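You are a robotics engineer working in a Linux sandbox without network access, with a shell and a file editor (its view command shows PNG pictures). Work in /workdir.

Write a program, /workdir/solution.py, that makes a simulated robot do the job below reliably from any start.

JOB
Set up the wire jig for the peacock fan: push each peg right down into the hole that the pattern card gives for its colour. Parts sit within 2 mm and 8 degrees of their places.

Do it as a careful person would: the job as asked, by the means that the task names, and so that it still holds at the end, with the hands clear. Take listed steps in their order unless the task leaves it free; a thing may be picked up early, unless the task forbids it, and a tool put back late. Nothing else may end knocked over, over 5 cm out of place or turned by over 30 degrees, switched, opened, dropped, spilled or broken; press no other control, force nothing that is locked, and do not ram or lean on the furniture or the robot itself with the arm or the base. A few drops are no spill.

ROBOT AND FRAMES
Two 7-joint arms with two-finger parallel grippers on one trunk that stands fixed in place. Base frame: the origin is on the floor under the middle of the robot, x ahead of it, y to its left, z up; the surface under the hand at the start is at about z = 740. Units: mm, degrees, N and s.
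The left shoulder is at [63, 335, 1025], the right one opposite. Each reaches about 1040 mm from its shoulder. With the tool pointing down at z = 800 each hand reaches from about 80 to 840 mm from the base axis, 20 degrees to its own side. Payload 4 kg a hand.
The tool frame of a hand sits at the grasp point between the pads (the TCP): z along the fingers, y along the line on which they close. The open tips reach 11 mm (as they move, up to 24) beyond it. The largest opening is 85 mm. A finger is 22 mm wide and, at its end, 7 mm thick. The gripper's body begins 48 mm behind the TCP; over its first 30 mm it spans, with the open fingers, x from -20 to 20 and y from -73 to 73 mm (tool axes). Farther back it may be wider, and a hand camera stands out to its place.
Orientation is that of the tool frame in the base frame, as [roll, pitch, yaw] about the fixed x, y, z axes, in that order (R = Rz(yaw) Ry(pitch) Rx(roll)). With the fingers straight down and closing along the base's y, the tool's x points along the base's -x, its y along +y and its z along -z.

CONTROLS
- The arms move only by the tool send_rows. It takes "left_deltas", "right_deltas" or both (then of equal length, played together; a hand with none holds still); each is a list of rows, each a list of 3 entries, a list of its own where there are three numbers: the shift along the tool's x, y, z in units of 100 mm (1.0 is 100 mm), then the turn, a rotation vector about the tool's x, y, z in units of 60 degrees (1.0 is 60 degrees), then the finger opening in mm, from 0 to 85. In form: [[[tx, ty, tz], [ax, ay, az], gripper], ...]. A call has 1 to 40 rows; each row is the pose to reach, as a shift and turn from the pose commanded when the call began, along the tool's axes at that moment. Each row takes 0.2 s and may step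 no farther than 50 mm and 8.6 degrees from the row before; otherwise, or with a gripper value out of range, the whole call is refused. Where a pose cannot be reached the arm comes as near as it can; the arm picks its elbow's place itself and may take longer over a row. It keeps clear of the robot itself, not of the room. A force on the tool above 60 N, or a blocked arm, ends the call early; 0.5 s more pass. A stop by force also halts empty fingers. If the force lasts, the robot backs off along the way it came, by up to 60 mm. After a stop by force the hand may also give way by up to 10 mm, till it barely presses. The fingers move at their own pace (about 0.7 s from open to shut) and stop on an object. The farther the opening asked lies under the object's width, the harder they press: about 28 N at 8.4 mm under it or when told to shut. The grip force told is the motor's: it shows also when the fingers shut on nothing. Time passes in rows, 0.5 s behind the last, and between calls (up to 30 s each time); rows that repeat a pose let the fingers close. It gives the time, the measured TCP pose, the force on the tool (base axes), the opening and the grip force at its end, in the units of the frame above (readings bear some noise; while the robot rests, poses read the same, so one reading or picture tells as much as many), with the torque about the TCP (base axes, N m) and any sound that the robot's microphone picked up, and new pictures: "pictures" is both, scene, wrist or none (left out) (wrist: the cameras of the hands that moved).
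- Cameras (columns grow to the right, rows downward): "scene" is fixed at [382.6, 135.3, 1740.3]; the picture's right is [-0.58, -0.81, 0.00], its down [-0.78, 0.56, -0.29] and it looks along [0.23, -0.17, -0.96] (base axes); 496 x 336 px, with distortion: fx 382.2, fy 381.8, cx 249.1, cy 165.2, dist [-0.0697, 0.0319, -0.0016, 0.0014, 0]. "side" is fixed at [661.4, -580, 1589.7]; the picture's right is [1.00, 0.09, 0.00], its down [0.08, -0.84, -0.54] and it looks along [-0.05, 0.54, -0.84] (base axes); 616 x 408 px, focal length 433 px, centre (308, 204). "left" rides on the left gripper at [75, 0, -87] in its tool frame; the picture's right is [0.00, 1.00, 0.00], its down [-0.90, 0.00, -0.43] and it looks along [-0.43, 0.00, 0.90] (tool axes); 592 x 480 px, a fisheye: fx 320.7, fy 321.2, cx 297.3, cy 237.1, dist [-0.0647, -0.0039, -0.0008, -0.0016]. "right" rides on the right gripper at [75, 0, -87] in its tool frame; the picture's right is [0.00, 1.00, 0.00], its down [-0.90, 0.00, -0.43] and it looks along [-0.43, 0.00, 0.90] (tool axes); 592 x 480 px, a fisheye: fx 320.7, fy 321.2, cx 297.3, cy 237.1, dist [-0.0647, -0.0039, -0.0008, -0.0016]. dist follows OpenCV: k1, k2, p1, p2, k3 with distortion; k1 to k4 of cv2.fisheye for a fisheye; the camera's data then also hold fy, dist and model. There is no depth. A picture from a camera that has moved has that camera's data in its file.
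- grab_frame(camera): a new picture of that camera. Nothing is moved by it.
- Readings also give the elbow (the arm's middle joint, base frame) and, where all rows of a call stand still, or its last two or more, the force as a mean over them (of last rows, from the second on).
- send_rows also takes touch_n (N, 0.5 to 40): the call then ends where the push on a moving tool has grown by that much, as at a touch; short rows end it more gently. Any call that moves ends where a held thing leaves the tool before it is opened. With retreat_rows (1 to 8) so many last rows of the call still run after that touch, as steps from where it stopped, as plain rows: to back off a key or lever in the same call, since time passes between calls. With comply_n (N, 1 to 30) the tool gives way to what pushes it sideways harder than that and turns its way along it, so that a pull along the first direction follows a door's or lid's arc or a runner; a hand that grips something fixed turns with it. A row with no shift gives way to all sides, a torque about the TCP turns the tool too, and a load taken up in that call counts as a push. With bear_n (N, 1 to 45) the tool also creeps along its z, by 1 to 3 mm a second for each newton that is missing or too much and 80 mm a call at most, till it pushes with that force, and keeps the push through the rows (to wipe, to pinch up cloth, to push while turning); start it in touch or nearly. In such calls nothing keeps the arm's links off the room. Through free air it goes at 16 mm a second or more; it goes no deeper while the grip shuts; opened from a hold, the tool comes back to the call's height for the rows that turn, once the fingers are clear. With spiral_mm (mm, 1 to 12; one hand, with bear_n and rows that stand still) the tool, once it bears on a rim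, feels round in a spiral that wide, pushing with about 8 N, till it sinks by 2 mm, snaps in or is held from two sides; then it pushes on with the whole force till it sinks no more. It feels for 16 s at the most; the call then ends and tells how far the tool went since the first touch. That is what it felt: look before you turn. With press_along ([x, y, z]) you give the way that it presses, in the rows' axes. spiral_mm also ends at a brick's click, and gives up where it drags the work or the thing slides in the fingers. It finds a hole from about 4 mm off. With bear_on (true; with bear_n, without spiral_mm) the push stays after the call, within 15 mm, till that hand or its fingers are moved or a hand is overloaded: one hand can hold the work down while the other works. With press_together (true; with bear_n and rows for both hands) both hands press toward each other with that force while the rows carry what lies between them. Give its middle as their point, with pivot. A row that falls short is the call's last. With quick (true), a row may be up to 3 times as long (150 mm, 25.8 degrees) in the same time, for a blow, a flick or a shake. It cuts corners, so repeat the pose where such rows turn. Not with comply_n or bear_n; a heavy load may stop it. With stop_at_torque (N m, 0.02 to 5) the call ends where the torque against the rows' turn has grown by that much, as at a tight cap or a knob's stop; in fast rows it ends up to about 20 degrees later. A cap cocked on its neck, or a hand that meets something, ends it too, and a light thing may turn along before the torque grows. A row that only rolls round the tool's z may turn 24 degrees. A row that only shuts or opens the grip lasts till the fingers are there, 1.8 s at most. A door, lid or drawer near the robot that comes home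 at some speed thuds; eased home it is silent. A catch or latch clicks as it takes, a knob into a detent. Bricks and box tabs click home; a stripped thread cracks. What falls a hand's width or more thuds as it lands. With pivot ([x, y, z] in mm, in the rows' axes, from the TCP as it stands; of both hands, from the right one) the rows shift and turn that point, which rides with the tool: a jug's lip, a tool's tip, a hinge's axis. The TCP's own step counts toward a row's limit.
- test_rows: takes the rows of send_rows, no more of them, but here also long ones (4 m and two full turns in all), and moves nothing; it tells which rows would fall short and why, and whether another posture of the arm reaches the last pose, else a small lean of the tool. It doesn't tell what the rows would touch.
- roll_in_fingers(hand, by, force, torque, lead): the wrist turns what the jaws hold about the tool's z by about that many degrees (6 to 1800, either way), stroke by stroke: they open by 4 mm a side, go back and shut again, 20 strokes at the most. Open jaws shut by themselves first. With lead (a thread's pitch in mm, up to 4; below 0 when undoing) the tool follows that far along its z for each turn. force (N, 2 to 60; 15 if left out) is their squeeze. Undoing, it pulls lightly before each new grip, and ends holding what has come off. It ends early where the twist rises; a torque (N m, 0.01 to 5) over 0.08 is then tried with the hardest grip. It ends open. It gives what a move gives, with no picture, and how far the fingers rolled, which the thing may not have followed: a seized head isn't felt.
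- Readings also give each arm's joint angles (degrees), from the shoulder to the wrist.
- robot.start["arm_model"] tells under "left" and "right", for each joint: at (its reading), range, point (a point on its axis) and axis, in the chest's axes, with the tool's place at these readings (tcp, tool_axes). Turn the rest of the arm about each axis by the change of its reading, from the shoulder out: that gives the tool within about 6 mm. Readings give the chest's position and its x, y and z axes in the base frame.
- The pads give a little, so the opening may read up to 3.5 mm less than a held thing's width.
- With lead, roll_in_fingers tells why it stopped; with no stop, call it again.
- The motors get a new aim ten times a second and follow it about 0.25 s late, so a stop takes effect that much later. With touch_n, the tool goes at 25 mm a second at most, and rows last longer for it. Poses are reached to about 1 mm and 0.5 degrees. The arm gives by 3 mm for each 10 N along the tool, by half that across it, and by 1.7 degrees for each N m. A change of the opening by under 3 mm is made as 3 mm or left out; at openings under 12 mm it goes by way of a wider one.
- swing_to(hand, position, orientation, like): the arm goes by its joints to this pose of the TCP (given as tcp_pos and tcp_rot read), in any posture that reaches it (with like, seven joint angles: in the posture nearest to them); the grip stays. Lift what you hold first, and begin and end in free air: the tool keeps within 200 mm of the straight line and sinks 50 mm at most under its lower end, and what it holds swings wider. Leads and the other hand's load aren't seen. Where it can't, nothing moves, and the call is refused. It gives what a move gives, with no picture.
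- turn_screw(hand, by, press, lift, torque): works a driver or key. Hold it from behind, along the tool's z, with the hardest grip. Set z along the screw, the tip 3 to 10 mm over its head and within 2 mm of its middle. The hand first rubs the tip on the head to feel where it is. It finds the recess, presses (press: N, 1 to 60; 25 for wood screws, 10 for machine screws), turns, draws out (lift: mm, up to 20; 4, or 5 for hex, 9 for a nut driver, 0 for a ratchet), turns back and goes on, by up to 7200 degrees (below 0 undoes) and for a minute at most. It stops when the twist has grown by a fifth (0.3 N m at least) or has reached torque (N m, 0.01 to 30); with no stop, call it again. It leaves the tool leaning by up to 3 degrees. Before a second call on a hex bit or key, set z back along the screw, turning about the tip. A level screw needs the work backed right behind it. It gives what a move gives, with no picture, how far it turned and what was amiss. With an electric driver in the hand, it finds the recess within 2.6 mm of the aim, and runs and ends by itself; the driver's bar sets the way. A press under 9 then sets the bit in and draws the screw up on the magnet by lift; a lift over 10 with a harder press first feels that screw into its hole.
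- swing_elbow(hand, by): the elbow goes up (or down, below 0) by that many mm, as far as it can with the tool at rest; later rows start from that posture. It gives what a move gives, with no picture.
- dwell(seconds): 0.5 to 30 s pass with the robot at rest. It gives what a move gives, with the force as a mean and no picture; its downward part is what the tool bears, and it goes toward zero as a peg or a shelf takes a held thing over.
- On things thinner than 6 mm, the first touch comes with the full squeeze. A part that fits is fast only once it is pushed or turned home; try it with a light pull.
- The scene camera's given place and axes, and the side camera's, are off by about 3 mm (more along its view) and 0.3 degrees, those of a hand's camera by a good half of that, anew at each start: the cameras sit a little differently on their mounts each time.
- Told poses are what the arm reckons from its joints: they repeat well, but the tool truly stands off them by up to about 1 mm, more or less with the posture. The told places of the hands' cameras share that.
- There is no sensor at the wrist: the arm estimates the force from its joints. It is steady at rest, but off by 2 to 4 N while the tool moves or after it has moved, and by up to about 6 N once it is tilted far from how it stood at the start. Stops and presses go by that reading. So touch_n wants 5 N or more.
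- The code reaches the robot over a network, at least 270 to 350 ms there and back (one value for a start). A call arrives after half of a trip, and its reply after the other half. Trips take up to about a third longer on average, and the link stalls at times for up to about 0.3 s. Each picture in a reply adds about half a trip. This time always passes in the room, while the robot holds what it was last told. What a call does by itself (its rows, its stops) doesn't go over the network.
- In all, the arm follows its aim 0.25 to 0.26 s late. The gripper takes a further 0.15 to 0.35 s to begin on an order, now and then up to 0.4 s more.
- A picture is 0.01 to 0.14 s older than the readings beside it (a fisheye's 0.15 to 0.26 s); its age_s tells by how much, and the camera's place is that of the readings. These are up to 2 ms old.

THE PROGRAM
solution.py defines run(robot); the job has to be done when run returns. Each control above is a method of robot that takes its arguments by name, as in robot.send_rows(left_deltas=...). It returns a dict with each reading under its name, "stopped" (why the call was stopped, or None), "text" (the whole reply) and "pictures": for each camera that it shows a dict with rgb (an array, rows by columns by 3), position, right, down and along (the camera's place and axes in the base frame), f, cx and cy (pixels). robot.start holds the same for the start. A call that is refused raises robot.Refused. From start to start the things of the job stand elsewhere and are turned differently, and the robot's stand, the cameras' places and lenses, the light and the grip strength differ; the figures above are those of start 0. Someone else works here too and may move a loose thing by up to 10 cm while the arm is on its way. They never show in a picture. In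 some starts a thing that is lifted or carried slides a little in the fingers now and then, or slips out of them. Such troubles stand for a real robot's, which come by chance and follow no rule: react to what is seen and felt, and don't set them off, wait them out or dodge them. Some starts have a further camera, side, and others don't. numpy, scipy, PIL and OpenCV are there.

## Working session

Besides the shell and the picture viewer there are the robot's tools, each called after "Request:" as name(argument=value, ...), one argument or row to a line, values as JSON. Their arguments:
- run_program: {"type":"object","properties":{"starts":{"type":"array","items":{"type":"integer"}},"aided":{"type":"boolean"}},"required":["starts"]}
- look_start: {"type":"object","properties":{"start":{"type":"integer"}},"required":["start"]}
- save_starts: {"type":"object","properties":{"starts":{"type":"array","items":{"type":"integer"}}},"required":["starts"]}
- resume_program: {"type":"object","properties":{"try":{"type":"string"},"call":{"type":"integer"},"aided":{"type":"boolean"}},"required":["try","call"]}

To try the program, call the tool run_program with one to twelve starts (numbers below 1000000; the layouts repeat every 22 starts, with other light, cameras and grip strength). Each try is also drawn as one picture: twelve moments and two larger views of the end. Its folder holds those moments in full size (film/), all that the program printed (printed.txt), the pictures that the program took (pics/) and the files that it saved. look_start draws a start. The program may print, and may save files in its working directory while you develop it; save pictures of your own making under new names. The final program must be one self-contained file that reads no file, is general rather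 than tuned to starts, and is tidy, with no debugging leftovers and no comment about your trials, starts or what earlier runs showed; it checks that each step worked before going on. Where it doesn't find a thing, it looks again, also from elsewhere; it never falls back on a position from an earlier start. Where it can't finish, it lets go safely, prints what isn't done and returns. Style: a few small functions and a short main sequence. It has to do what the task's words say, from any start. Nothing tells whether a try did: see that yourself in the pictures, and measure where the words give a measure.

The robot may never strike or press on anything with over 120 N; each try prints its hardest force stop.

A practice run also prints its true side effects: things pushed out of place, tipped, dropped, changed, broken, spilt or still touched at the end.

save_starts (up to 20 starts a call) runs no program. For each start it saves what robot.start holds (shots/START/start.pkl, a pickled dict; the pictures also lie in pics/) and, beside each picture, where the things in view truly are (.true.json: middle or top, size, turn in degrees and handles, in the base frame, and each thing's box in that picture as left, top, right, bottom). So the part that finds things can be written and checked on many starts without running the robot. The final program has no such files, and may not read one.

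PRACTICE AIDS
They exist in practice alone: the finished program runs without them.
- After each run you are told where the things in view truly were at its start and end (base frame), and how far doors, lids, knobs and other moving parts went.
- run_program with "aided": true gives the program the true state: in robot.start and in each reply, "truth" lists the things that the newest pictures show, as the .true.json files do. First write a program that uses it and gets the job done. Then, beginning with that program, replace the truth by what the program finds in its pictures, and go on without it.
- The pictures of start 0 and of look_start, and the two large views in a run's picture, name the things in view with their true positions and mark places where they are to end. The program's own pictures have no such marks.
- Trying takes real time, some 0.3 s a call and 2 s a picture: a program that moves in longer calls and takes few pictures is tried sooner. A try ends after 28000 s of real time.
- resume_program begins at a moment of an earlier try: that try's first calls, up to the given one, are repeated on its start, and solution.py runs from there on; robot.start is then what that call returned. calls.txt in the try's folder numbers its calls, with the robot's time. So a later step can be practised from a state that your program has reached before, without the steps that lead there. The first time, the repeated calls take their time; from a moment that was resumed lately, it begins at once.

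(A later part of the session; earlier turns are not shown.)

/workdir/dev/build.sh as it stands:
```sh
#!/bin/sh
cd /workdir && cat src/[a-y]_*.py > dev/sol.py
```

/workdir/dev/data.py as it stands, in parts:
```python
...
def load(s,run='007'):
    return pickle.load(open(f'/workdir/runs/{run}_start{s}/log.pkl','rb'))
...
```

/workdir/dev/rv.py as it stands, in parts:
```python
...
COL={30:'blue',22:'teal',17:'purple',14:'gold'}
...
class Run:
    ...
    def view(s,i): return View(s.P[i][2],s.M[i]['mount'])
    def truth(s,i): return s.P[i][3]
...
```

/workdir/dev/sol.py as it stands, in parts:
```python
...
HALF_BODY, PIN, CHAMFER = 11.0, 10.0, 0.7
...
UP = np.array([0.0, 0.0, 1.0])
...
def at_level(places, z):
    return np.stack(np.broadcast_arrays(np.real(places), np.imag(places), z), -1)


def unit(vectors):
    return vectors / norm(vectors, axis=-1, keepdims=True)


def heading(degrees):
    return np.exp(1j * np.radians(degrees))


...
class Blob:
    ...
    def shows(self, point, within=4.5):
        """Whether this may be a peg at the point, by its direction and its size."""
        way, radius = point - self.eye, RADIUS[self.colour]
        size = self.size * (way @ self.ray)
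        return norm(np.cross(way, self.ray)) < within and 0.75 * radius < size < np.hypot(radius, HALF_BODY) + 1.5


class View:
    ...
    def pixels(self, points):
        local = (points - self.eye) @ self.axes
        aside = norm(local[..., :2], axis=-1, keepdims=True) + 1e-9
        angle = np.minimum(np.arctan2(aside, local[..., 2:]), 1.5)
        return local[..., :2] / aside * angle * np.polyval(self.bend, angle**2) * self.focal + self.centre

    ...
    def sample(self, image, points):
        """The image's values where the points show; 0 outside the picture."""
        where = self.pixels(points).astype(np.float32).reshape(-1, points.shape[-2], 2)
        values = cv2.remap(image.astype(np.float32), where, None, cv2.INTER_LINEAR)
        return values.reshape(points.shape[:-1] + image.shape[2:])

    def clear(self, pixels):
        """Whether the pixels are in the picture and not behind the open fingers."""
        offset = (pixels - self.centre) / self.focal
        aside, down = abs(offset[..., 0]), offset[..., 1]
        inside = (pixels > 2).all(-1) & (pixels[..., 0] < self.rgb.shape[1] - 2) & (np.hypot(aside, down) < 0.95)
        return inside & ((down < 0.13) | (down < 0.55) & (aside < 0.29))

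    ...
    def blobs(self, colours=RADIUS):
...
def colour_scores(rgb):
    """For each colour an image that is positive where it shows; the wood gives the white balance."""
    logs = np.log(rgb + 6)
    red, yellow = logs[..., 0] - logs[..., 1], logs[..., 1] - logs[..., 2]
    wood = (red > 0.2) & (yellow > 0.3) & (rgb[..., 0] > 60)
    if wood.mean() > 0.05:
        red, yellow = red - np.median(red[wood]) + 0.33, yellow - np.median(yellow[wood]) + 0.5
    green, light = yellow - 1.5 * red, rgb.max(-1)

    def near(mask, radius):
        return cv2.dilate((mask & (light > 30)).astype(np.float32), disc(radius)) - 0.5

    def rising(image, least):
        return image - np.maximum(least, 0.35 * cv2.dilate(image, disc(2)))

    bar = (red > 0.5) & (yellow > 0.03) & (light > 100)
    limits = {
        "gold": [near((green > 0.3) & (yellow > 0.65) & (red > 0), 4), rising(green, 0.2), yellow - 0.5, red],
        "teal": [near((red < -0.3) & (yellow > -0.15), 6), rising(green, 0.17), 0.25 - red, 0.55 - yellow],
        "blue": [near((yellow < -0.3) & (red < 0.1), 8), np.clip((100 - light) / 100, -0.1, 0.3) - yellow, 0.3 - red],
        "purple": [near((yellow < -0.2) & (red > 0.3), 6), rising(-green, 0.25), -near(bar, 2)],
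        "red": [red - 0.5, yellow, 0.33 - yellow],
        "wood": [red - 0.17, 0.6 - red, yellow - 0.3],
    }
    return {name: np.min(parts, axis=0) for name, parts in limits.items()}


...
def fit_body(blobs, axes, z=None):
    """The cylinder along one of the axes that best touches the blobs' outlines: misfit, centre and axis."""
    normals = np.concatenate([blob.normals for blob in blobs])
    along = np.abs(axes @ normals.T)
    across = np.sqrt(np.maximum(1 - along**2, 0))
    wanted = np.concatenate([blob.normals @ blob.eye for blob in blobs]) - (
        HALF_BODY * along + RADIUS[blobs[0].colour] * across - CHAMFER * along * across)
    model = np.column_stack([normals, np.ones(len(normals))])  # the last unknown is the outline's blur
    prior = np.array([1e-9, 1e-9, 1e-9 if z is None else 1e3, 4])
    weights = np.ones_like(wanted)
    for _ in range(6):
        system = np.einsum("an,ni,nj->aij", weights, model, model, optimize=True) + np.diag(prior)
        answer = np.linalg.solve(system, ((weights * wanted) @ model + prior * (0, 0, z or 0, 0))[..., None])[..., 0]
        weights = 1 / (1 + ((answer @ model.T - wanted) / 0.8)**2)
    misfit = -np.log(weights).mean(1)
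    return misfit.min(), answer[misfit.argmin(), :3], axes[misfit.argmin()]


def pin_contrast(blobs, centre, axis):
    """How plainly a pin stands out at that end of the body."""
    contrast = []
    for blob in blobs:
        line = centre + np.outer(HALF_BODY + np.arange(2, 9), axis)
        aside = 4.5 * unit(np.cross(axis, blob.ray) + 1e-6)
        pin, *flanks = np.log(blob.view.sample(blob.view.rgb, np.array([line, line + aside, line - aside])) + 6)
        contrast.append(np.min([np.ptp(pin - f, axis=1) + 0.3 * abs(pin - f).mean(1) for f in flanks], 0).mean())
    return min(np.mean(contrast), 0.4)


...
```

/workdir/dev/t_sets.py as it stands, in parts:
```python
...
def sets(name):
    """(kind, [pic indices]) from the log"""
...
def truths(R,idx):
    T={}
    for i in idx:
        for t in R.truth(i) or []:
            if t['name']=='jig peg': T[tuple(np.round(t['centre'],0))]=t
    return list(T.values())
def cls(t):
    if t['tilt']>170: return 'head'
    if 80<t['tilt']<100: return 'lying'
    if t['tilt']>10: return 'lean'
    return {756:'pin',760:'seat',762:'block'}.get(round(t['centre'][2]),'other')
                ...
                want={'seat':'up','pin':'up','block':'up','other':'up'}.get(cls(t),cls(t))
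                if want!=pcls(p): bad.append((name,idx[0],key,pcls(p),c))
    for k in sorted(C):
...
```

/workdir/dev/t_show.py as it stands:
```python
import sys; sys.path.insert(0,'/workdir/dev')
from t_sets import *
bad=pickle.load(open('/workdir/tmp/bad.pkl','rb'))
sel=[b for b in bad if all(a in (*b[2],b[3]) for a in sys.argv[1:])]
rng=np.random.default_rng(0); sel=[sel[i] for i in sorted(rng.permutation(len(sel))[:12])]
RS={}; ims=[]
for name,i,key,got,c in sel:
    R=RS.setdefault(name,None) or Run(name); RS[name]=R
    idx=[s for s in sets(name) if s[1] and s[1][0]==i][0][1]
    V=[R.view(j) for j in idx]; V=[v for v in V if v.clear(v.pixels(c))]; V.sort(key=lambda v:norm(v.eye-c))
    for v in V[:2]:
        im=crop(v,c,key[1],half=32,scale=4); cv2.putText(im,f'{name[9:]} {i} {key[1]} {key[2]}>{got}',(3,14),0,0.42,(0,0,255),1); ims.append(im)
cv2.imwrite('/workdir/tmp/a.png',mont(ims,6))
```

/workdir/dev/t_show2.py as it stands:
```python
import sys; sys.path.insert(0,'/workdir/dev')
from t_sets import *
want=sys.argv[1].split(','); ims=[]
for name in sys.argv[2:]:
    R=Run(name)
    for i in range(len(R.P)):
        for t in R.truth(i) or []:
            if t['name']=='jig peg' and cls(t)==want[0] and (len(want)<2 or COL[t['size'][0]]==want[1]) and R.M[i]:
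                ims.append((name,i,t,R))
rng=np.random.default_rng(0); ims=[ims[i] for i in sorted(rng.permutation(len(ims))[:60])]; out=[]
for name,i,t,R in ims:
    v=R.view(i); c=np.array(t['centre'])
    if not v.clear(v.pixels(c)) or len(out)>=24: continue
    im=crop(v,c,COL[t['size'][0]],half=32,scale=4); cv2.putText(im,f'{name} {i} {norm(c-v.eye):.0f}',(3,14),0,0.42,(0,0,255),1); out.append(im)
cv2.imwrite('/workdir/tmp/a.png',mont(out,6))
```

View /workdir/tmp/a.png

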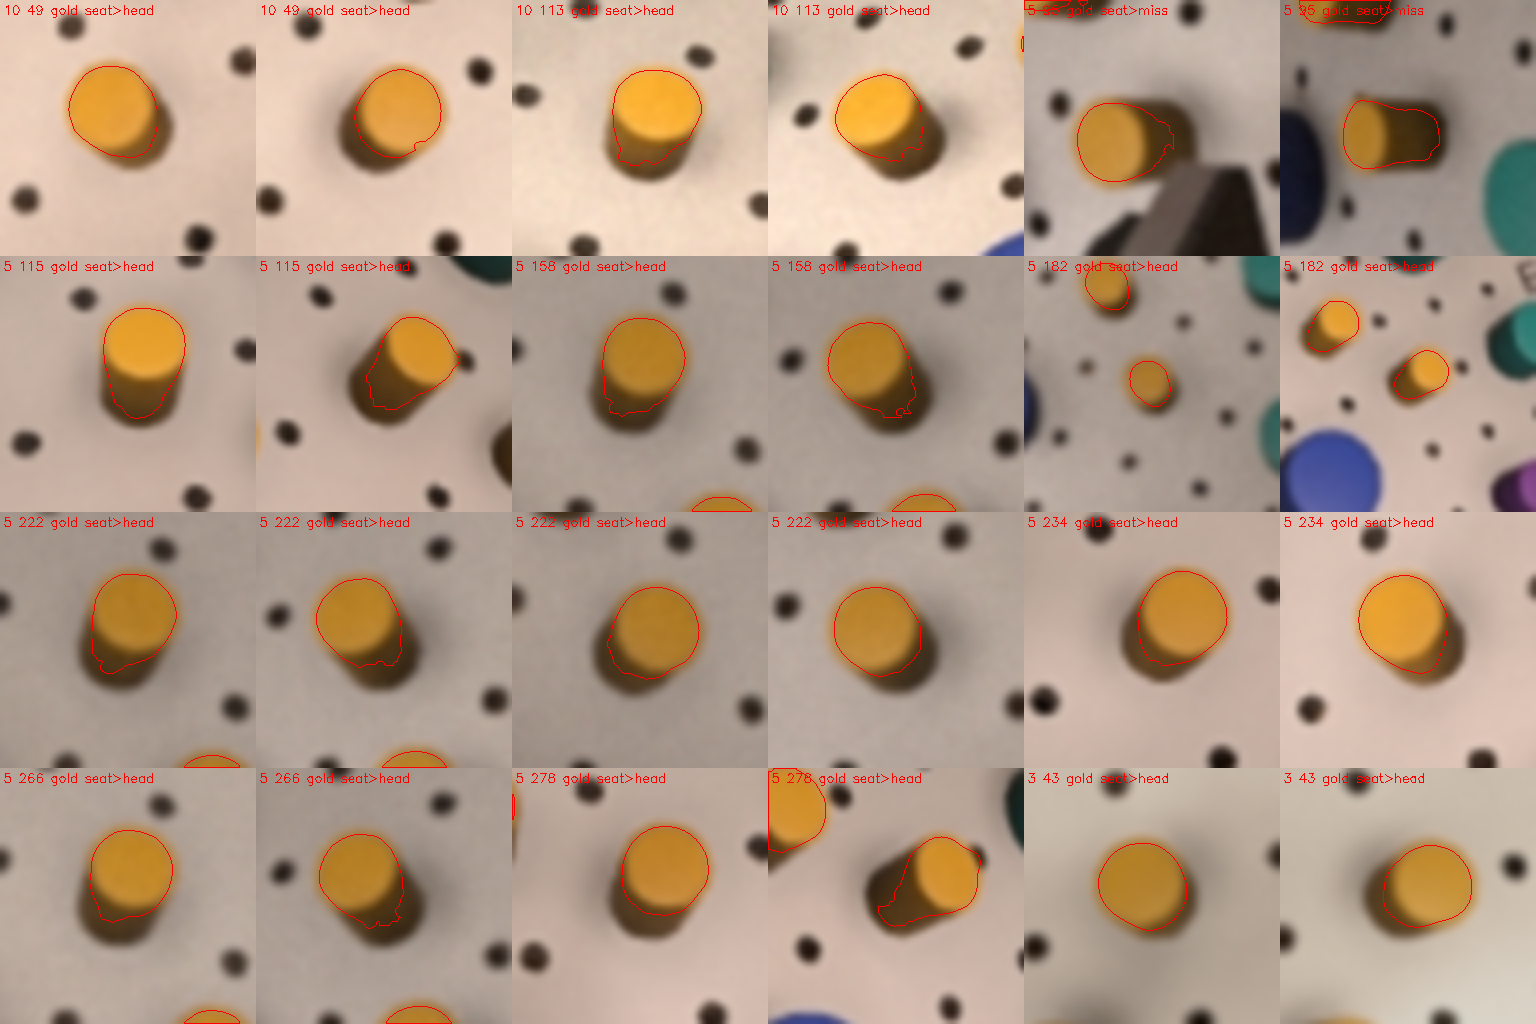

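```bash
cd /workdir && timeout 300 python3 dev/t_show2.py head 010_start5 010_start0 010_start10 && echo ok
```

```text
ok
```

View /workdir/tmp/a.png

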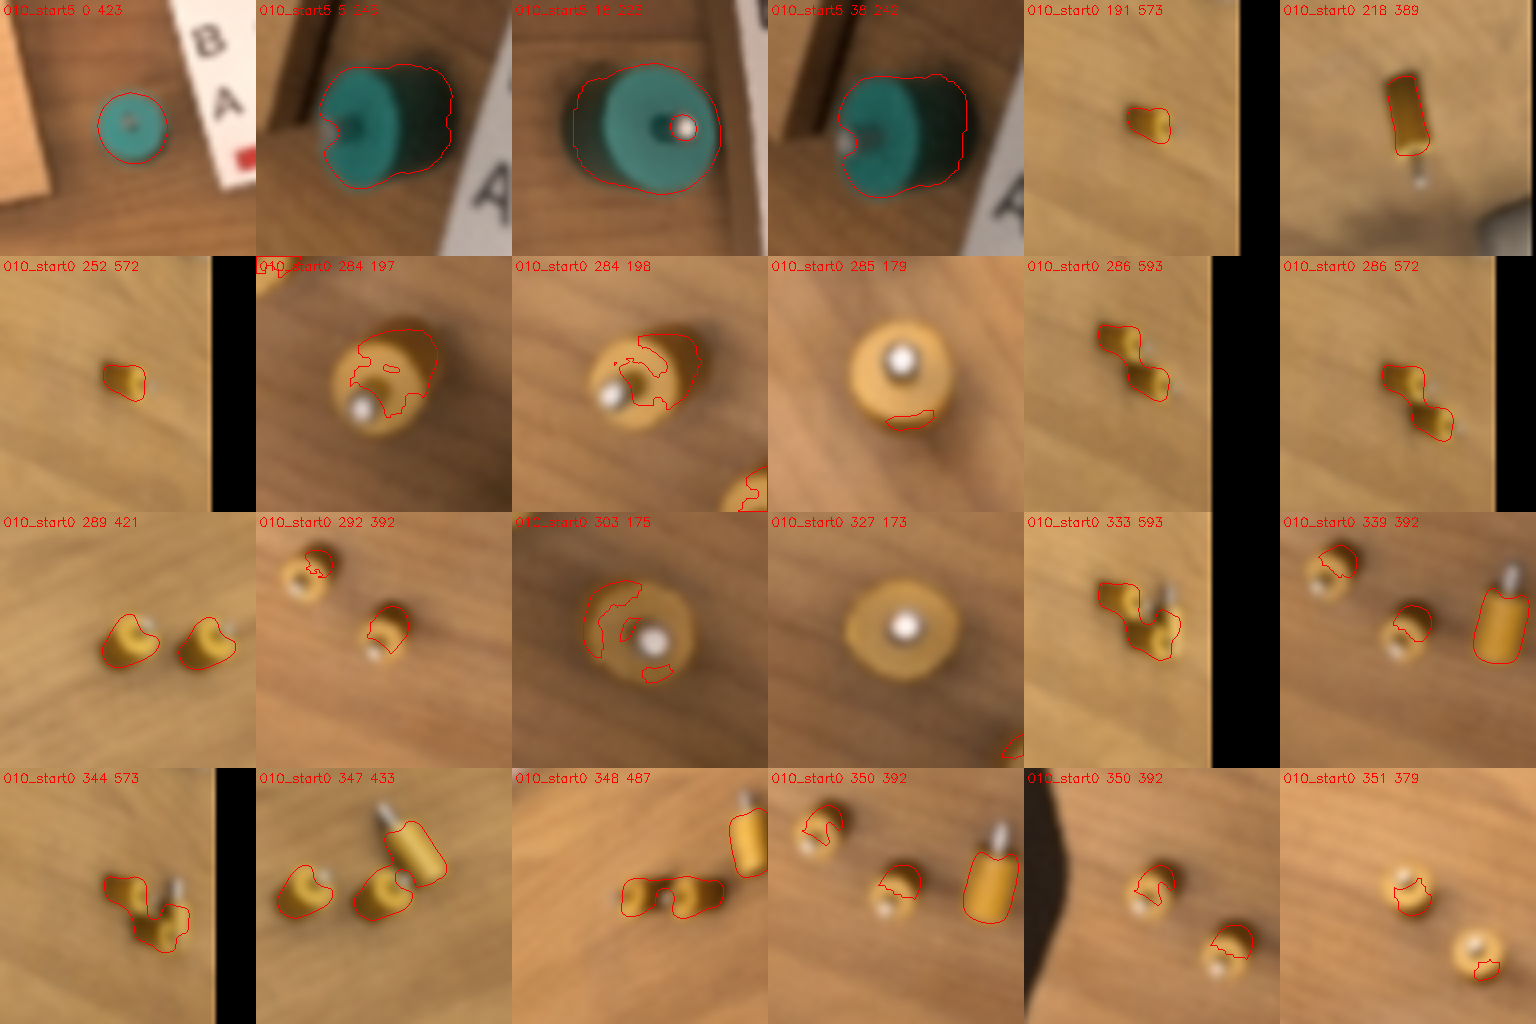

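```bash
cd /workdir && cat > dev/t_col.py <<'EOF'
import sys; sys.path.insert(0,'/workdir/dev')
from t_sets import *
from collections import defaultdict
def chroma(rgb):
    logs=np.log(rgb+6); red,yellow=logs[...,0]-logs[...,1],logs[...,1]-logs[...,2]
    wood=(red>0.2)&(yellow>0.3)&(rgb[...,0]>60)
    m=np.median(red[wood]),np.median(yellow[wood])
    red,yellow=red-m[0]+.33,yellow-m[1]+.5
    return np.dstack([red,yellow,yellow-1.5*red,rgb.max(-1)]),m,wood
for name in sys.argv[1:]:
    R=Run(name); D=defaultdict(list)
    for i in range(0,len(R.P)):
        if not R.M[i]: continue
        T=[t for t in R.truth(i) or [] if t['name']=='jig peg' and t['size'][0]==14 and cls(t) in('head','pin','block','seat')]
        if not T or (i%3 and not any(cls(t)=='head' for t in T)): continue
        v=R.view(i); C,m,wood=chroma(v.rgb)
        g=C[...,2][wood]; D[(R.P[i][1],'wood')].append(np.append(np.percentile(g,[1,50,99]),m))
        for t in T:
            top=np.array(t['centre'])+(0,0,6 if cls(t)=='head' else 16)
            if not v.clear(v.pixels(top)) or norm(top-v.eye)>420: continue
            ring=top+at_level(4.8*heading(np.arange(0,360,20)),0)
            D[(R.P[i][1],cls(t))].append(np.median(v.sample(C,ring),0))
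    for k in sorted(D):
        a=np.array(D[k]); print(name,k,len(a),*[np.percentile(a,q,axis=0).round(2) for q in (5,50,95)])
EOF
timeout 500 python3 dev/t_col.py 010_start0 010_start5 010_start10 010_start1
```

```text
010_start0 ('left', 'block') 2 [  0.31   0.97   0.5  197.04] [  0.32   1.01   0.53 205.11] [  0.33   1.06   0.57 213.17]
010_start0 ('left', 'head') 15 [  0.3    0.77   0.31 185.47] [  0.31   0.84   0.38 195.11] [  0.33   1.06   0.56 212.59]
010_start0 ('left', 'pin') 34 [  0.26   0.65   0.25 134.31] [  0.28   0.9    0.45 210.49] [  0.34   1.06   0.6  236.23]
010_start0 ('left', 'seat') 131 [  0.22   0.61   0.23 140.75] [  0.28   0.82   0.4  219.03] [  0.32   0.96   0.52 242.65]
010_start0 ('left', 'wood') 143 [-0.12 -0.01  0.06  0.24  0.41] [-0.1   0.    0.08  0.25  0.42] [-0.08  0.    0.45  0.26  0.44]
010_start0 ('right', 'block') 4 [  0.23   0.61   0.27 207.88] [  0.3    0.85   0.41 232.32] [  0.32   1.03   0.54 247.88]
010_start0 ('right', 'head') 66 [ 0.26  0.55  0.14 98.23] [  0.28   0.63   0.21 207.68] [  0.32   1.02   0.51 238.49]
010_start0 ('right', 'pin') 3 [  0.22   0.7    0.37 192.29] [2.2000e-01 7.1000e-01 4.0000e-01 2.4722e+02] [  0.3    1.04   0.58 250.04]
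010_start0 ('right', 'seat') 79 [1.9000e-01 5.4000e-01 1.5000e-01 1.8075e+02] [  0.27   0.75   0.35 236.74] [  0.32   0.93   0.5  252.83]
010_start0 ('right', 'wood') 105 [-0.12 -0.01  0.07  0.32  0.43] [-0.1   0.    0.09  0.32  0.44] [-0.08  0.01  0.35  0.34  0.45]
010_start5 ('left', 'block') 4 [  0.3    0.92   0.47 192.61] [  0.3    1.01   0.56 206.77] [  0.31   1.05   0.58 222.32]
010_start5 ('left', 'pin') 18 [  0.28   0.75   0.34 100.07] [  0.31   1.03   0.57 211.07] [  0.36   1.24   0.7  226.52]
010_start5 ('left', 'seat') 90 [  0.28   0.75   0.31 152.51] [  0.3    0.97   0.48 198.1 ] [  0.33   1.12   0.63 228.66]
010_start5 ('left', 'wood') 64 [-0.1  -0.01  0.07  0.36  0.45] [-0.09  0.    0.12  0.38  0.48] [-0.07  0.    0.51  0.39  0.5 ]
010_start5 ('right', 'block') 5 [  0.29   0.88   0.44 178.02] [  0.3    0.97   0.52 184.78] [  0.32   1.05   0.6  199.4 ]
010_start5 ('right', 'pin') 1 [  0.28   0.72   0.3  197.21] [  0.28   0.72   0.3  197.21] [  0.28   0.72   0.3  197.21]
010_start5 ('right', 'seat') 64 [  0.27   0.68   0.26 120.99] [  0.3    0.89   0.44 171.92] [  0.33   1.01   0.56 186.65]
010_start5 ('right', 'wood') 45 [-0.11  0.    0.08  0.35  0.47] [-0.09  0.    0.1   0.36  0.48] [-0.08  0.01  0.44  0.37  0.5 ]
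010_start10 ('left', 'block') 3 [  0.27   0.91   0.5  199.17] [  0.31   1.03   0.56 218.43] [  0.31   1.04   0.57 236.71]
010_start10 ('left', 'pin') 13 [  0.3    0.89   0.41 173.15] [  0.31   1.03   0.57 187.94] [  0.32   1.07   0.6  211.26]
010_start10 ('left', 'seat') 32 [  0.25   0.7    0.33 130.11] [  0.3    0.97   0.51 207.31] [  0.33   1.07   0.58 239.12]
010_start10 ('left', 'wood') 37 [-0.11 -0.01  0.08  0.37  0.48] [-0.1   0.    0.09  0.39  0.52] [-0.08  0.    0.46  0.4   0.53]
010_start10 ('right', 'block') 1 [  0.31   0.96   0.5  236.42] [  0.31   0.96   0.5  236.42] [  0.31   0.96   0.5  236.42]
010_start10 ('right', 'pin') 8 [  0.26   0.65   0.25 169.78] [  0.31   0.99   0.53 220.24] [  0.33   1.17   0.64 244.52]
010_start10 ('right', 'seat') 31 [  0.24   0.66   0.24 176.17] [  0.28   0.88   0.46 223.47] [  0.32   1.11   0.65 247.22]
010_start10 ('right', 'wood') 30 [-0.12  0.    0.09  0.37  0.51] [-0.1   0.01  0.13  0.37  0.52] [-0.09  0.01  0.42  0.38  0.53]
010_start1 ('left', 'block') 3 [  0.31   1.01   0.54 156.69] [  0.33   1.08   0.58 172.59] [  0.33   1.13   0.64 175.33]
010_start1 ('left', 'pin') 4 [  0.31   0.89   0.42 144.91] [  0.31   1.     0.53 186.39] [  0.32   1.02   0.55 212.31]
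010_start1 ('left', 'seat') 19 [  0.28   0.76   0.32 121.41] [  0.31   0.92   0.48 181.45] [  0.32   1.1    0.65 196.31]
010_start1 ('left', 'wood') 24 [-0.08  0.    0.07  0.29  0.38] [-0.08  0.    0.09  0.3   0.41] [-0.07  0.01  0.51  0.31  0.43]
010_start1 ('right', 'block') 4 [  0.31   0.88   0.39 121.04] [  0.32   1.02   0.55 176.11] [  0.34   1.12   0.62 202.97]
010_start1 ('right', 'pin') 3 [  0.32   0.91   0.43 149.12] [  0.33   1.01   0.54 167.95] [  0.34   1.05   0.55 176.93]
010_start1 ('right', 'seat') 34 [  0.26   0.67   0.26 117.23] [  0.3    0.91   0.46 188.82] [  0.35   1.14   0.63 215.2 ]
010_start1 ('right', 'wood') 21 [-0.08 -0.01  0.07  0.28  0.38] [-0.08  0.    0.09  0.29  0.4 ] [-0.07  0.01  0.42  0.3   0.42]
```

```bash
cd /workdir && cat > dev/ed.py <<'EOF'
def sub(path,old,new,count=1):
    p=f'/workdir/src/{path}.py'; s=open(p).read()
    assert s.count(old)==count,(path,s.count(old),old)
    open(p,'w').write(s.replace(old,new))
def between(path,start,end,new):
    p=f'/workdir/src/{path}.py'; s=open(p).read()
    i=s.index(start); j=s.index(end,i+1) if end else len(s)
    open(p,'w').write(s[:i]+new+s[j:])
EOF
cp -r src tmp/src_v10
python3 - <<'EOF'
import sys; sys.path.insert(0,'/workdir/dev')
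from ed import *
sub('b_vision','''"gold": [near((green > 0.3) & (yellow > 0.65) & (red > 0), 4), rising(green, 0.2), yellow - 0.5, red],''',
 '''"gold": [near((green > 0.18) & (yellow > 0.55) & (red > 0.1), 6), rising(np.minimum(green, 0.5), 0.125), yellow - 0.4, red],''')
EOF
dev/build.sh; timeout 500 python3 dev/t_sets.py 010_start0 010_start10 010_start5 010_start3 | grep gold;  timeout 300 python3 dev/t_show2.py head 010_start5 010_start0 010_start10; cp tmp/a.png tmp/b.png;  timeout 200 python3 dev/t_show.py gold seat
```

```text
('examine', 'gold', 'block') {'up': 11} xy max 2.1 p90 1.9 z 2.2 [0.6 3.5]
('examine', 'gold', 'head') {'head': 13} xy max 1.7 p90 1.6 z 1.4 [-1.9 3.4]
('examine', 'gold', 'lying') {'lying': 71, 'miss': 1} xy max 2.4 p90 1.5 z 0.1 [-2.2 3.7]
('examine', 'gold', 'pin') {'up': 32, 'lean': 1} xy max 1.9 p90 1.2 z 0.7 [-1.2 3.2]
('examine', 'gold', 'seat') {'head': 80, 'miss': 9, 'up': 18} xy max 4.4 p90 3.1 z 2.6 [-3.3 5.9]
('survey', 'gold', 'block') {'up': 10} xy max 2.5 p90 2.3 z 3.1 [0.5 4.6]
('survey', 'gold', 'head') {'up': 5, 'head': 8} xy max 1.9 p90 1.9 z 3.7 [2.3 5.1]
('survey', 'gold', 'lying') {'lying': 16} xy max 7.7 p90 1.5 z 2.1 [0.2 3.4]
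('survey', 'gold', 'pin') {'up': 19, 'miss': 2} xy max 2.3 p90 1.5 z 2.3 [1.0 4.4]
('survey', 'gold', 'seat') {'up': 47, 'head': 5} xy max 2.4 p90 2.2 z 3.6 [1.4 5.3]
```

View /workdir/tmp/b.png

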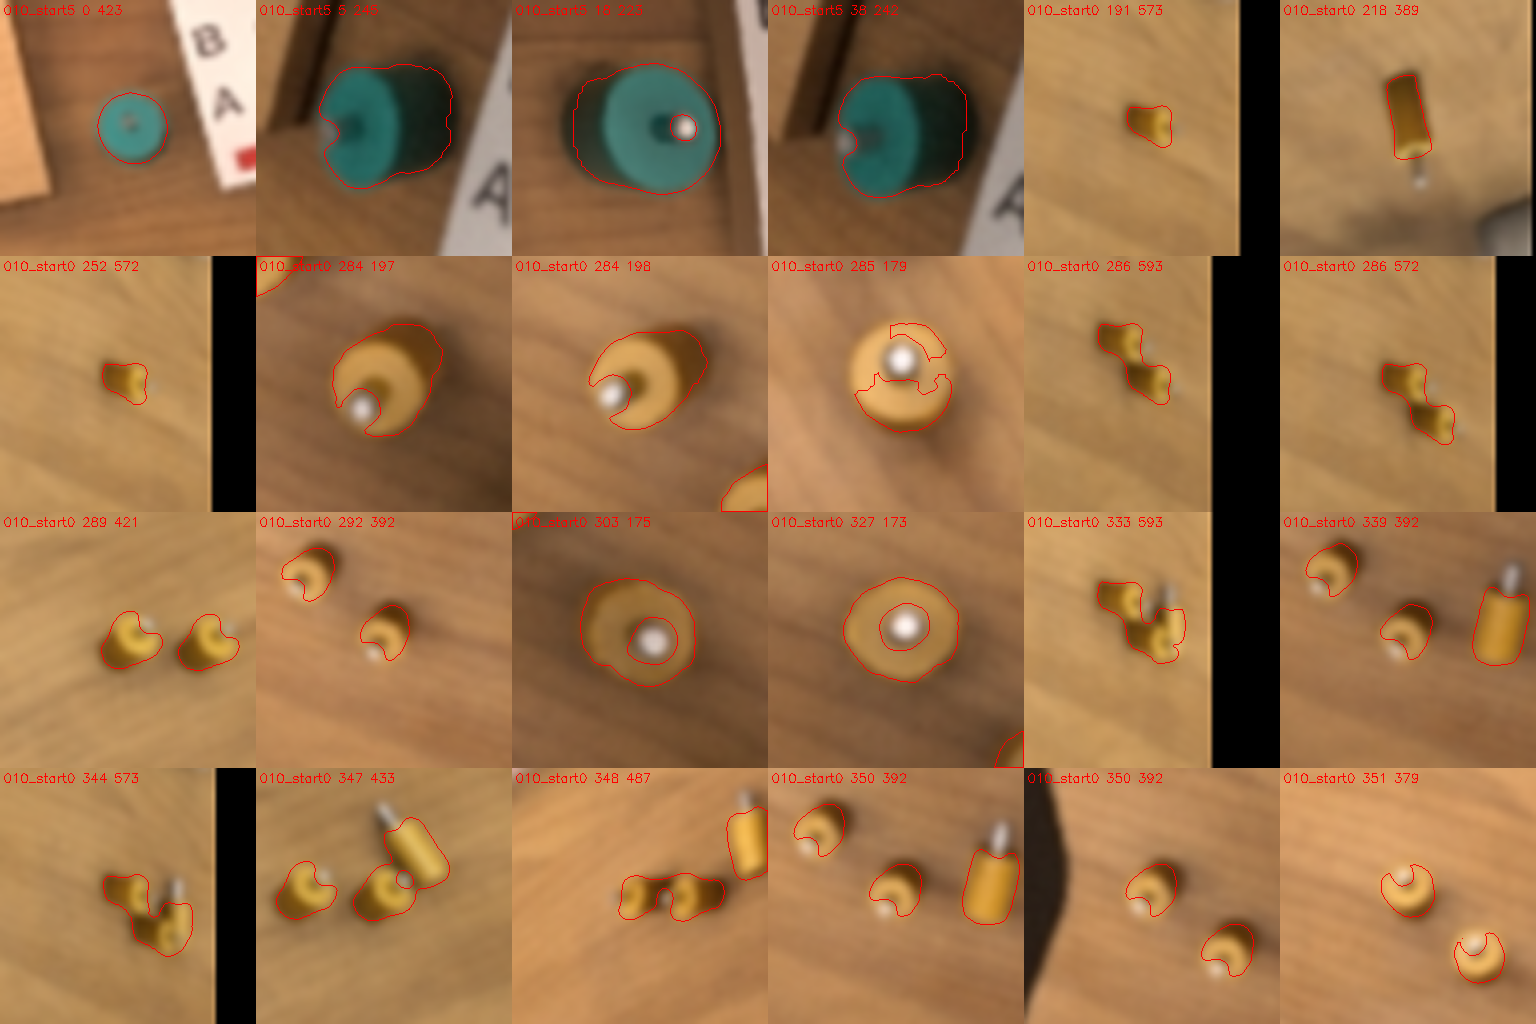

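```bash
cd /workdir && python3 - <<'EOF'
import sys; sys.path.insert(0,'/workdir/dev')
from ed import *
sub('b_vision','''        contrast.append(np.min([np.ptp(pin - f, axis=1) + 0.3 * abs(pin - f).mean(1) for f in flanks], 0).mean())
''','''        greyer = [np.ptp(flank, axis=1) - np.ptp(pin, axis=1) + 0.3 * abs(pin - flank).mean(1) for flank in flanks]
        contrast.append(np.min(greyer, 0).clip(0).mean())
''')
sub('b_vision','''    weights = np.ones_like(wanted)
    for _ in range(6):
        system = np.einsum("an,ni,nj->aij", weights, model, model, optimize=True) + np.diag(prior)
        answer = np.linalg.solve(system, ((weights * wanted) @ model + prior * (0, 0, z or 0, 0))[..., None])[..., 0]
        weights = 1 / (1 + ((answer @ model.T - wanted) / 0.8)**2)
    misfit = -np.log(weights).mean(1)
''','''    trust = np.where(normals[:, 2] < -0.1, 0.3, 1)  # the lower rim lies in shade
    agreement = np.ones_like(wanted)
    for _ in range(6):
        weights = trust * agreement
        system = np.einsum("an,ni,nj->aij", weights, model, model, optimize=True) + np.diag(prior)
        answer = np.linalg.solve(system, ((weights * wanted) @ model + prior * (0, 0, z or 0, 0))[..., None])[..., 0]
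        agreement = 1 / (1 + ((answer @ model.T - wanted) / 0.8)**2)
    misfit = np.average(-np.log(agreement), 1, trust)
''')
EOF
sed -i "s/                if want!=pcls(p): bad/                if norm(E[key][-1][:2])>6: bad.append((name,idx[0],key,'far',c))\n                if want!=pcls(p): bad/" dev/t_sets.py
dev/build.sh; timeout 500 python3 dev/t_sets.py 010_start0 010_start10 010_start5 010_start3 010_start1 010_start12
```

```text
('examine', 'blue', 'block') {'miss': 2, 'up': 16} xy max 2.0 p90 1.8 z 0.5 [-1.2 2.7]
('examine', 'blue', 'seat') {'up': 36, 'miss': 2} xy max 2.6 p90 2.3 z 1.0 [-1.8 3.0]
('examine', 'gold', 'block') {'up': 16} xy max 2.1 p90 2.0 z 1.7 [0.5 3.2]
('examine', 'gold', 'head') {'head': 13} xy max 4.1 p90 1.9 z 0.0 [-11.7 3.1]
('examine', 'gold', 'lying') {'lying': 79, 'miss': 1} xy max 8.9 p90 1.5 z 0.4 [-1.8 4.3]
('examine', 'gold', 'pin') {'up': 37} xy max 2.8 p90 1.6 z 1.0 [-1.2 3.0]
('examine', 'gold', 'seat') {'up': 105, 'miss': 4} xy max 4.5 p90 2.7 z 1.6 [-2.7 4.4]
('examine', 'purple', 'block') {'up': 44, 'miss': 4} xy max 2.3 p90 2.0 z 0.9 [-1.6 3.1]
('examine', 'purple', 'lying') {'lying': 9} xy max 11.3 p90 3.8 z 1.8 [-0.2 4.8]
('examine', 'purple', 'pin') {'up': 19} xy max 3.0 p90 2.0 z 0.9 [-1.1 3.9]
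('examine', 'purple', 'seat') {'miss': 33, 'up': 83} xy max 4.3 p90 3.1 z 0.8 [-2.8 4.2]
('examine', 'teal', 'block') {'up': 48, 'miss': 8} xy max 2.3 p90 1.9 z 0.5 [-2.0 2.7]
('examine', 'teal', 'head') {'head': 2, 'miss': 1} xy max 3.2 p90 3.0 z 0.5 [-1.6 2.7]
('examine', 'teal', 'lying') {'miss': 6, 'lying': 27} xy max 2.7 p90 2.2 z 0.5 [-4.4 4.0]
('examine', 'teal', 'pin') {'up': 9} xy max 2.4 p90 2.3 z 0.1 [-0.7 1.3]
('examine', 'teal', 'seat') {'up': 146, 'miss': 16} xy max 4.8 p90 3.2 z 0.5 [-2.7 3.5]
('survey', 'blue', 'block') {'up': 10} xy max 1.8 p90 1.4 z 0.7 [-0.1 1.3]
('survey', 'blue', 'seat') {'up': 22} xy max 1.9 p90 1.6 z 1.9 [-0.9 2.9]
('survey', 'gold', 'block') {'up': 15} xy max 2.4 p90 2.2 z 2.7 [0.4 4.5]
('survey', 'gold', 'head') {'head': 12, 'up': 1} xy max 2.1 p90 2.1 z 2.7 [-1.2 4.3]
('survey', 'gold', 'lying') {'lying': 19} xy max 2.4 p90 1.5 z 2.1 [-0.1 3.7]
('survey', 'gold', 'pin') {'up': 24} xy max 2.7 p90 2.1 z 2.5 [1.1 4.6]
('survey', 'gold', 'seat') {'up': 57} xy max 2.4 p90 1.9 z 2.7 [0.8 5.1]
('survey', 'purple', 'block') {'up': 18} xy max 2.3 p90 2.2 z 1.3 [0.1 3.1]
('survey', 'purple', 'lying') {'lying': 12} xy max 10.4 p90 2.3 z 3.1 [-0.3 5.7]
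('survey', 'purple', 'pin') {'up': 16} xy max 2.4 p90 2.2 z 0.7 [-0.9 2.6]
('survey', 'purple', 'seat') {'up': 82} xy max 2.1 p90 1.8 z 2.1 [-0.6 3.3]
('survey', 'teal', 'block') {'up': 42} xy max 2.4 p90 1.8 z 0.5 [-0.9 2.1]
('survey', 'teal', 'head') {'head': 1} xy max 0.6 p90 0.6 z 2.4 [2.4 2.4]
('survey', 'teal', 'lying') {'lying': 10} xy max 2.3 p90 2.2 z 1.3 [-0.3 3.1]
('survey', 'teal', 'pin') {'up': 5} xy max 2.0 p90 1.8 z -0.2 [-1.2 2.0]
('survey', 'teal', 'seat') {'up': 102} xy max 2.4 p90 2.1 z 1.5 [-0.4 2.7]
```

```bash
cd /workdir && python3 -c "
import pickle
for b in pickle.load(open('tmp/bad.pkl','rb')):
    if b[2][2]!='seat': print(b[0],b[1],b[2],b[3],b[4])
"; sed -i 's/^sel=\[b for b in bad if all(a in (\*b\[2\],b\[3\]) for a in sys.argv\[1:\])\]/sel=[b for b in bad if all((a[1:] not in (*b[2],b[3])) if a[0]=="-" else a in (*b[2],b[3]) for a in sys.argv[1:])]/' dev/t_show.py; timeout 200 python3 dev/t_show.py -seat -block
```

```text
010_start0 17 ('examine', 'blue', 'block') miss [717. 250. 762.]
010_start0 23 ('examine', 'blue', 'block') miss [717. 250. 762.]
010_start0 29 ('examine', 'teal', 'lying') miss [ 762. -159.  751.]
010_start0 35 ('examine', 'teal', 'lying') miss [ 632. -389.  751.]
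010_start0 35 ('examine', 'purple', 'block') miss [ 629. -212.  762.]
010_start0 71 ('examine', 'teal', 'lying') miss [ 762. -159.  751.]
010_start0 172 ('survey', 'gold', 'head') up [505. -59. 756.]
010_start0 352 ('examine', 'gold', 'lying') far [659.  27. 761.]
010_start10 29 ('examine', 'teal', 'block') miss [ 580. -367.  762.]
010_start10 52 ('examine', 'teal', 'block') miss [566. 119. 762.]
010_start10 102 ('examine', 'teal', 'block') miss [ 690. -263.  762.]
010_start10 105 ('survey', 'purple', 'lying') far [559. -79. 763.]
010_start10 113 ('examine', 'purple', 'lying') far [559. -79. 763.]
010_start10 119 ('examine', 'gold', 'lying') miss [ 368. -192.  747.]
010_start5 35 ('examine', 'purple', 'block') miss [ 666. -244.  762.]
010_start5 41 ('examine', 'teal', 'head') miss [618. 124. 756.]
010_start3 34 ('examine', 'teal', 'block') miss [580. 283. 762.]
010_start3 59 ('examine', 'teal', 'block') miss [ 583. -210.  762.]
010_start1 17 ('examine', 'purple', 'block') miss [688. 166. 762.]
010_start1 23 ('examine', 'teal', 'block') miss [574. 124. 762.]
010_start1 46 ('examine', 'teal', 'lying') miss [711. 278. 751.]
010_start1 49 ('examine', 'teal', 'block') miss [574. 124. 762.]
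010_start1 64 ('examine', 'purple', 'block') miss [ 690. -367.  762.]
010_start1 70 ('examine', 'teal', 'lying') miss [ 525. -380.  751.]
010_start1 82 ('examine', 'teal', 'lying') miss [ 525. -380.  751.]
010_start12 29 ('examine', 'teal', 'block') miss [623. 221. 762.]
```

View /workdir/tmp/a.png

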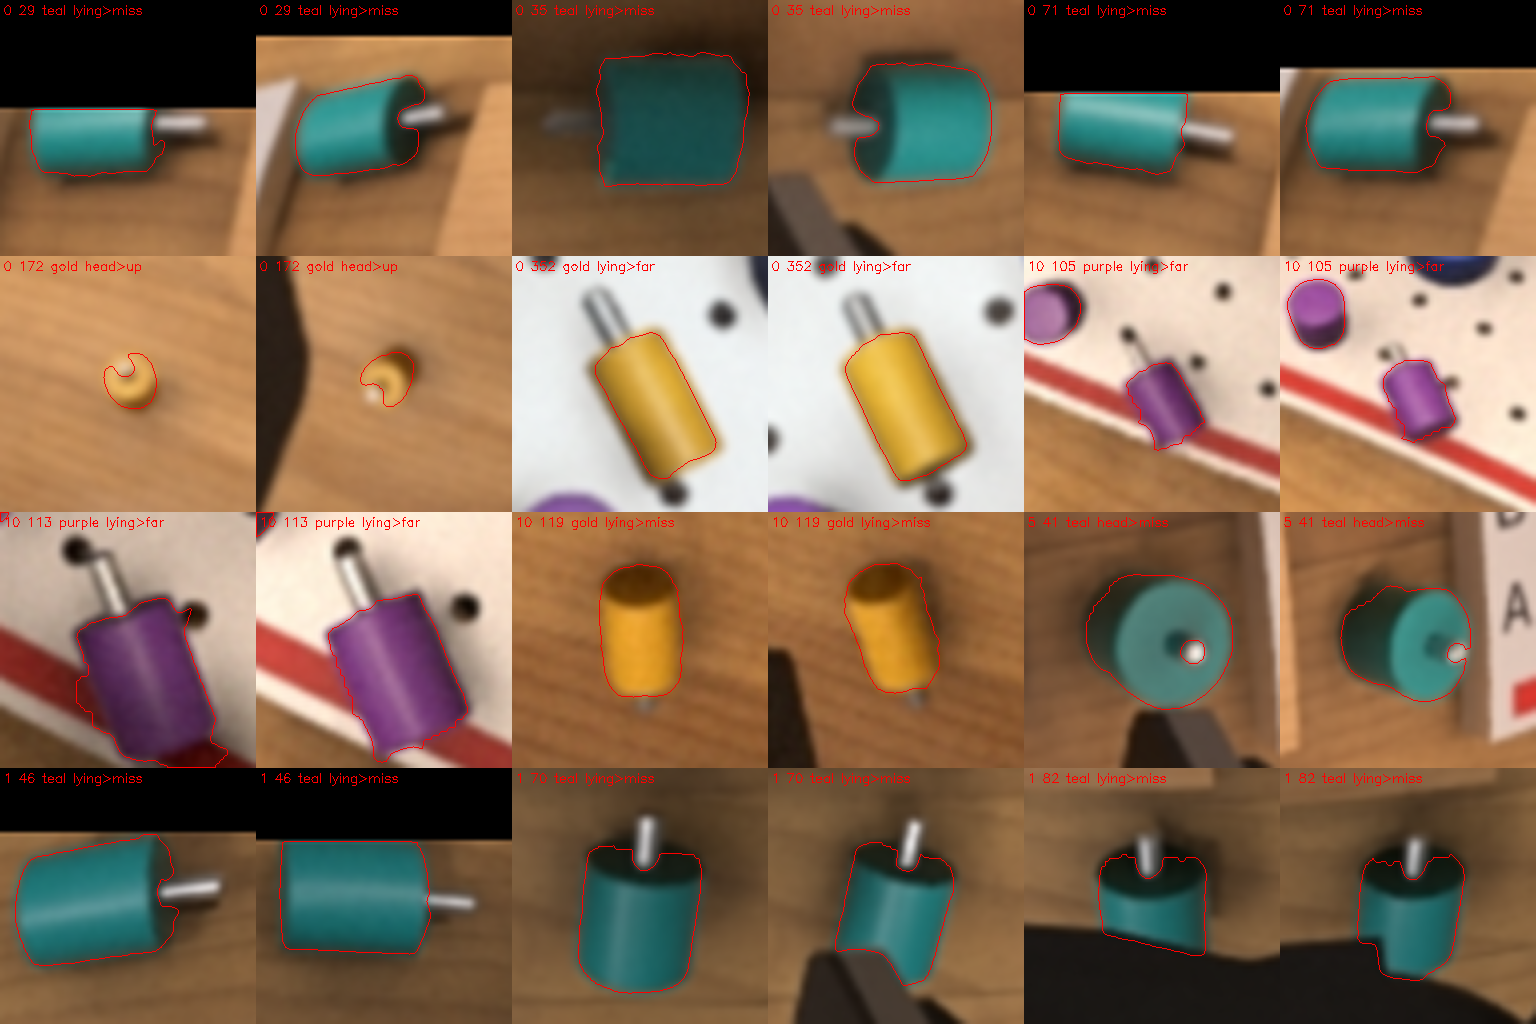

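```bash
cd /workdir && cat > dev/t_pin.py <<'EOF'
import sys; sys.path.insert(0,'/workdir/dev')
from t_sets import *
import os
def collect(names):
    out=[]
    offs=np.arange(-6,6.1,0.75); lens=np.arange(1,12)
    for name in names:
        R=Run(name)
        for kind,idx in sets(name):
            if kind not in('survey','examine') or len(idx)<2: continue
            V=[R.view(i) for i in idx]; T=truths(R,idx); B=[b for v in V for b in v.blobs()]
            for t in T:
                c=np.array(t['centre']); col=COL[t['size'][0]]
                bl=[b for b in B if b.colour==col and b.shows(c,9)]
                if len(bl)<2 or len({id(b.view) for b in bl})<len(bl): continue
                k=cls(t)
                if k=='lean': continue
                if k=='lying':
                    m,cen,ax=fit_body(bl,at_level(heading(np.arange(180)),0)); ax=ax*np.sign((c-cen)@ax); ends=[ax,-ax]
                else:
                    m,cen,ax=fit_body(bl,UP[None]); ends=[UP]
                if m>1: continue
                P=[]
                for ax in ends:
                    P.append([np.log(b.view.sample(b.view.rgb,cen+np.outer(HALF_BODY+lens,ax)[None]+offs[:,None,None]*unit(np.cross(ax,b.ray)+1e-6))+6) for b in bl])
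                out.append((name,idx[0],kind,col,k,c,P))
    return out
if __name__=='__main__':
    pickle.dump(collect(sys.argv[1:]),open('/workdir/tmp/pins.pkl','wb'))
EOF
timeout 550 python3 dev/t_pin.py 010_start0 010_start10 010_start5 010_start3 010_start1 010_start12
cat > dev/t_pin2.py <<'EOF'
import pickle,numpy as np
D=pickle.load(open('/workdir/tmp/pins.pkl','rb'))
def var(offs,lum,cap,agg,lens=slice(1,8),fl=(2,14)):
    def f(P):
        r=[]
        for p in P:
            p=p[:,lens]
            g=np.min([np.ptp(p[k],axis=1)-np.ptp(p[offs],axis=2)+lum*abs(p[offs]-p[k]).mean(2) for k in fl],0).max(0).clip(0,cap)
            r.append(agg(g))
        return np.mean(r)
    return f
for nm,f in dict(now=var([8],.3,9,np.mean),cap=var([8],.3,.4,np.mean),wide=var([6,8,10],.3,.4,np.mean),wide6=var([6,8,10],.6,.4,np.mean),wide1=var([6,8,10],1,.4,np.mean),
    med=var([6,8,10],.6,.5,np.median),medl=var([6,8,10],.6,.5,np.median,slice(1,9)),capl=var([6,8,10],.6,.3,np.mean,slice(1,9)),n7=var([7,8,9],.6,.4,np.mean,slice(1,9))).items():
    for kind in('examine','survey'):
        L=[(f(d[6][0])-f(d[6][1]),d[5][2]>757) for d in D if d[4]=='lying' and d[2]==kind]
        H=[f(d[6][0]) for d in D if d[4]=='head' and d[2]==kind]; U=[f(d[6][0]) for d in D if d[4] not in('head','lying') and d[2]==kind]
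        print(f'{nm:6}{kind:8} lying',np.sort([l for l,j in L if not j])[:4].round(2),'jig',np.round([l for l,j in L if j],2),'head',np.sort(H)[:3].round(2),'up',np.sort(U)[-3:].round(2))
EOF
python3 dev/t_pin2.py
```

```text
now   examine  lying [0.05 0.05 0.09 0.12] jig [-0.01  0.06 -0.28] head [0.51 0.54 0.59] up [0.06 0.07 0.07]
now   survey   lying [0.15 0.21 0.22 0.25] jig [ 0.01  0.03 -0.02] head [0.19 0.22 0.23] up [0.02 0.02 0.02]
cap   examine  lying [0.02 0.03 0.04 0.06] jig [-0.01  0.06 -0.16] head [0.25 0.35 0.37] up [0.06 0.07 0.07]
cap   survey   lying [0.1  0.17 0.21 0.21] jig [ 0.01  0.03 -0.02] head [0.19 0.21 0.22] up [0.02 0.02 0.02]
wide  examine  lying [0.03 0.03 0.05 0.09] jig [ 0.04  0.11 -0.16] head [0.26 0.35 0.37] up [0.07 0.07 0.08]
wide  survey   lying [0.17 0.19 0.22 0.24] jig [ 0.01  0.04 -0.02] head [0.19 0.21 0.22] up [0.02 0.02 0.02]
wide6 examine  lying [0.02 0.02 0.03 0.09] jig [ 0.1   0.28 -0.1 ] head [0.27 0.36 0.39] up [0.08 0.15 0.16]
wide6 survey   lying [0.18 0.21 0.24 0.25] jig [ 0.03  0.08 -0.  ] head [0.22 0.24 0.25] up [0.02 0.03 0.04]
wide1 examine  lying [0.   0.02 0.02 0.07] jig [ 0.16  0.37 -0.  ] head [0.29 0.38 0.4 ] up [0.14 0.18 0.2 ]
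wide1 survey   lying [0.17 0.22 0.23 0.24] jig [0.05 0.13 0.01] head [0.25 0.26 0.28] up [0.04 0.05 0.06]
med   examine  lying [-0.01  0.    0.01  0.09] jig [ 0.12  0.28 -0.19] head [0.31 0.5  0.5 ] up [0.08 0.2  0.21]
med   survey   lying [0.21 0.25 0.29 0.3 ] jig [ 0.04  0.08 -0.03] head [0.24 0.27 0.28] up [0.02 0.03 0.03]
medl  examine  lying [0.01 0.01 0.03 0.1 ] jig [ 0.14  0.27 -0.23] head [0.3 0.5 0.5] up [0.09 0.19 0.21]
medl  survey   lying [0.19 0.25 0.27 0.3 ] jig [ 0.05  0.08 -0.02] head [0.25 0.27 0.28] up [0.03 0.03 0.04]
capl  examine  lying [0.04 0.04 0.04 0.07] jig [ 0.12  0.24 -0.04] head [0.21 0.28 0.3 ] up [0.09 0.13 0.15]
capl  survey   lying [0.14 0.16 0.18 0.18] jig [0.03 0.08 0.02] head [0.19 0.21 0.22] up [0.03 0.03 0.04]
n7    examine  lying [0.06 0.06 0.06 0.12] jig [ 0.08  0.18 -0.07] head [0.26 0.37 0.39] up [0.1  0.16 0.18]
n7    survey   lying [0.13 0.19 0.22 0.23] jig [0.02 0.07 0.01] head [0.23 0.24 0.25] up [0.03 0.03 0.04]
```

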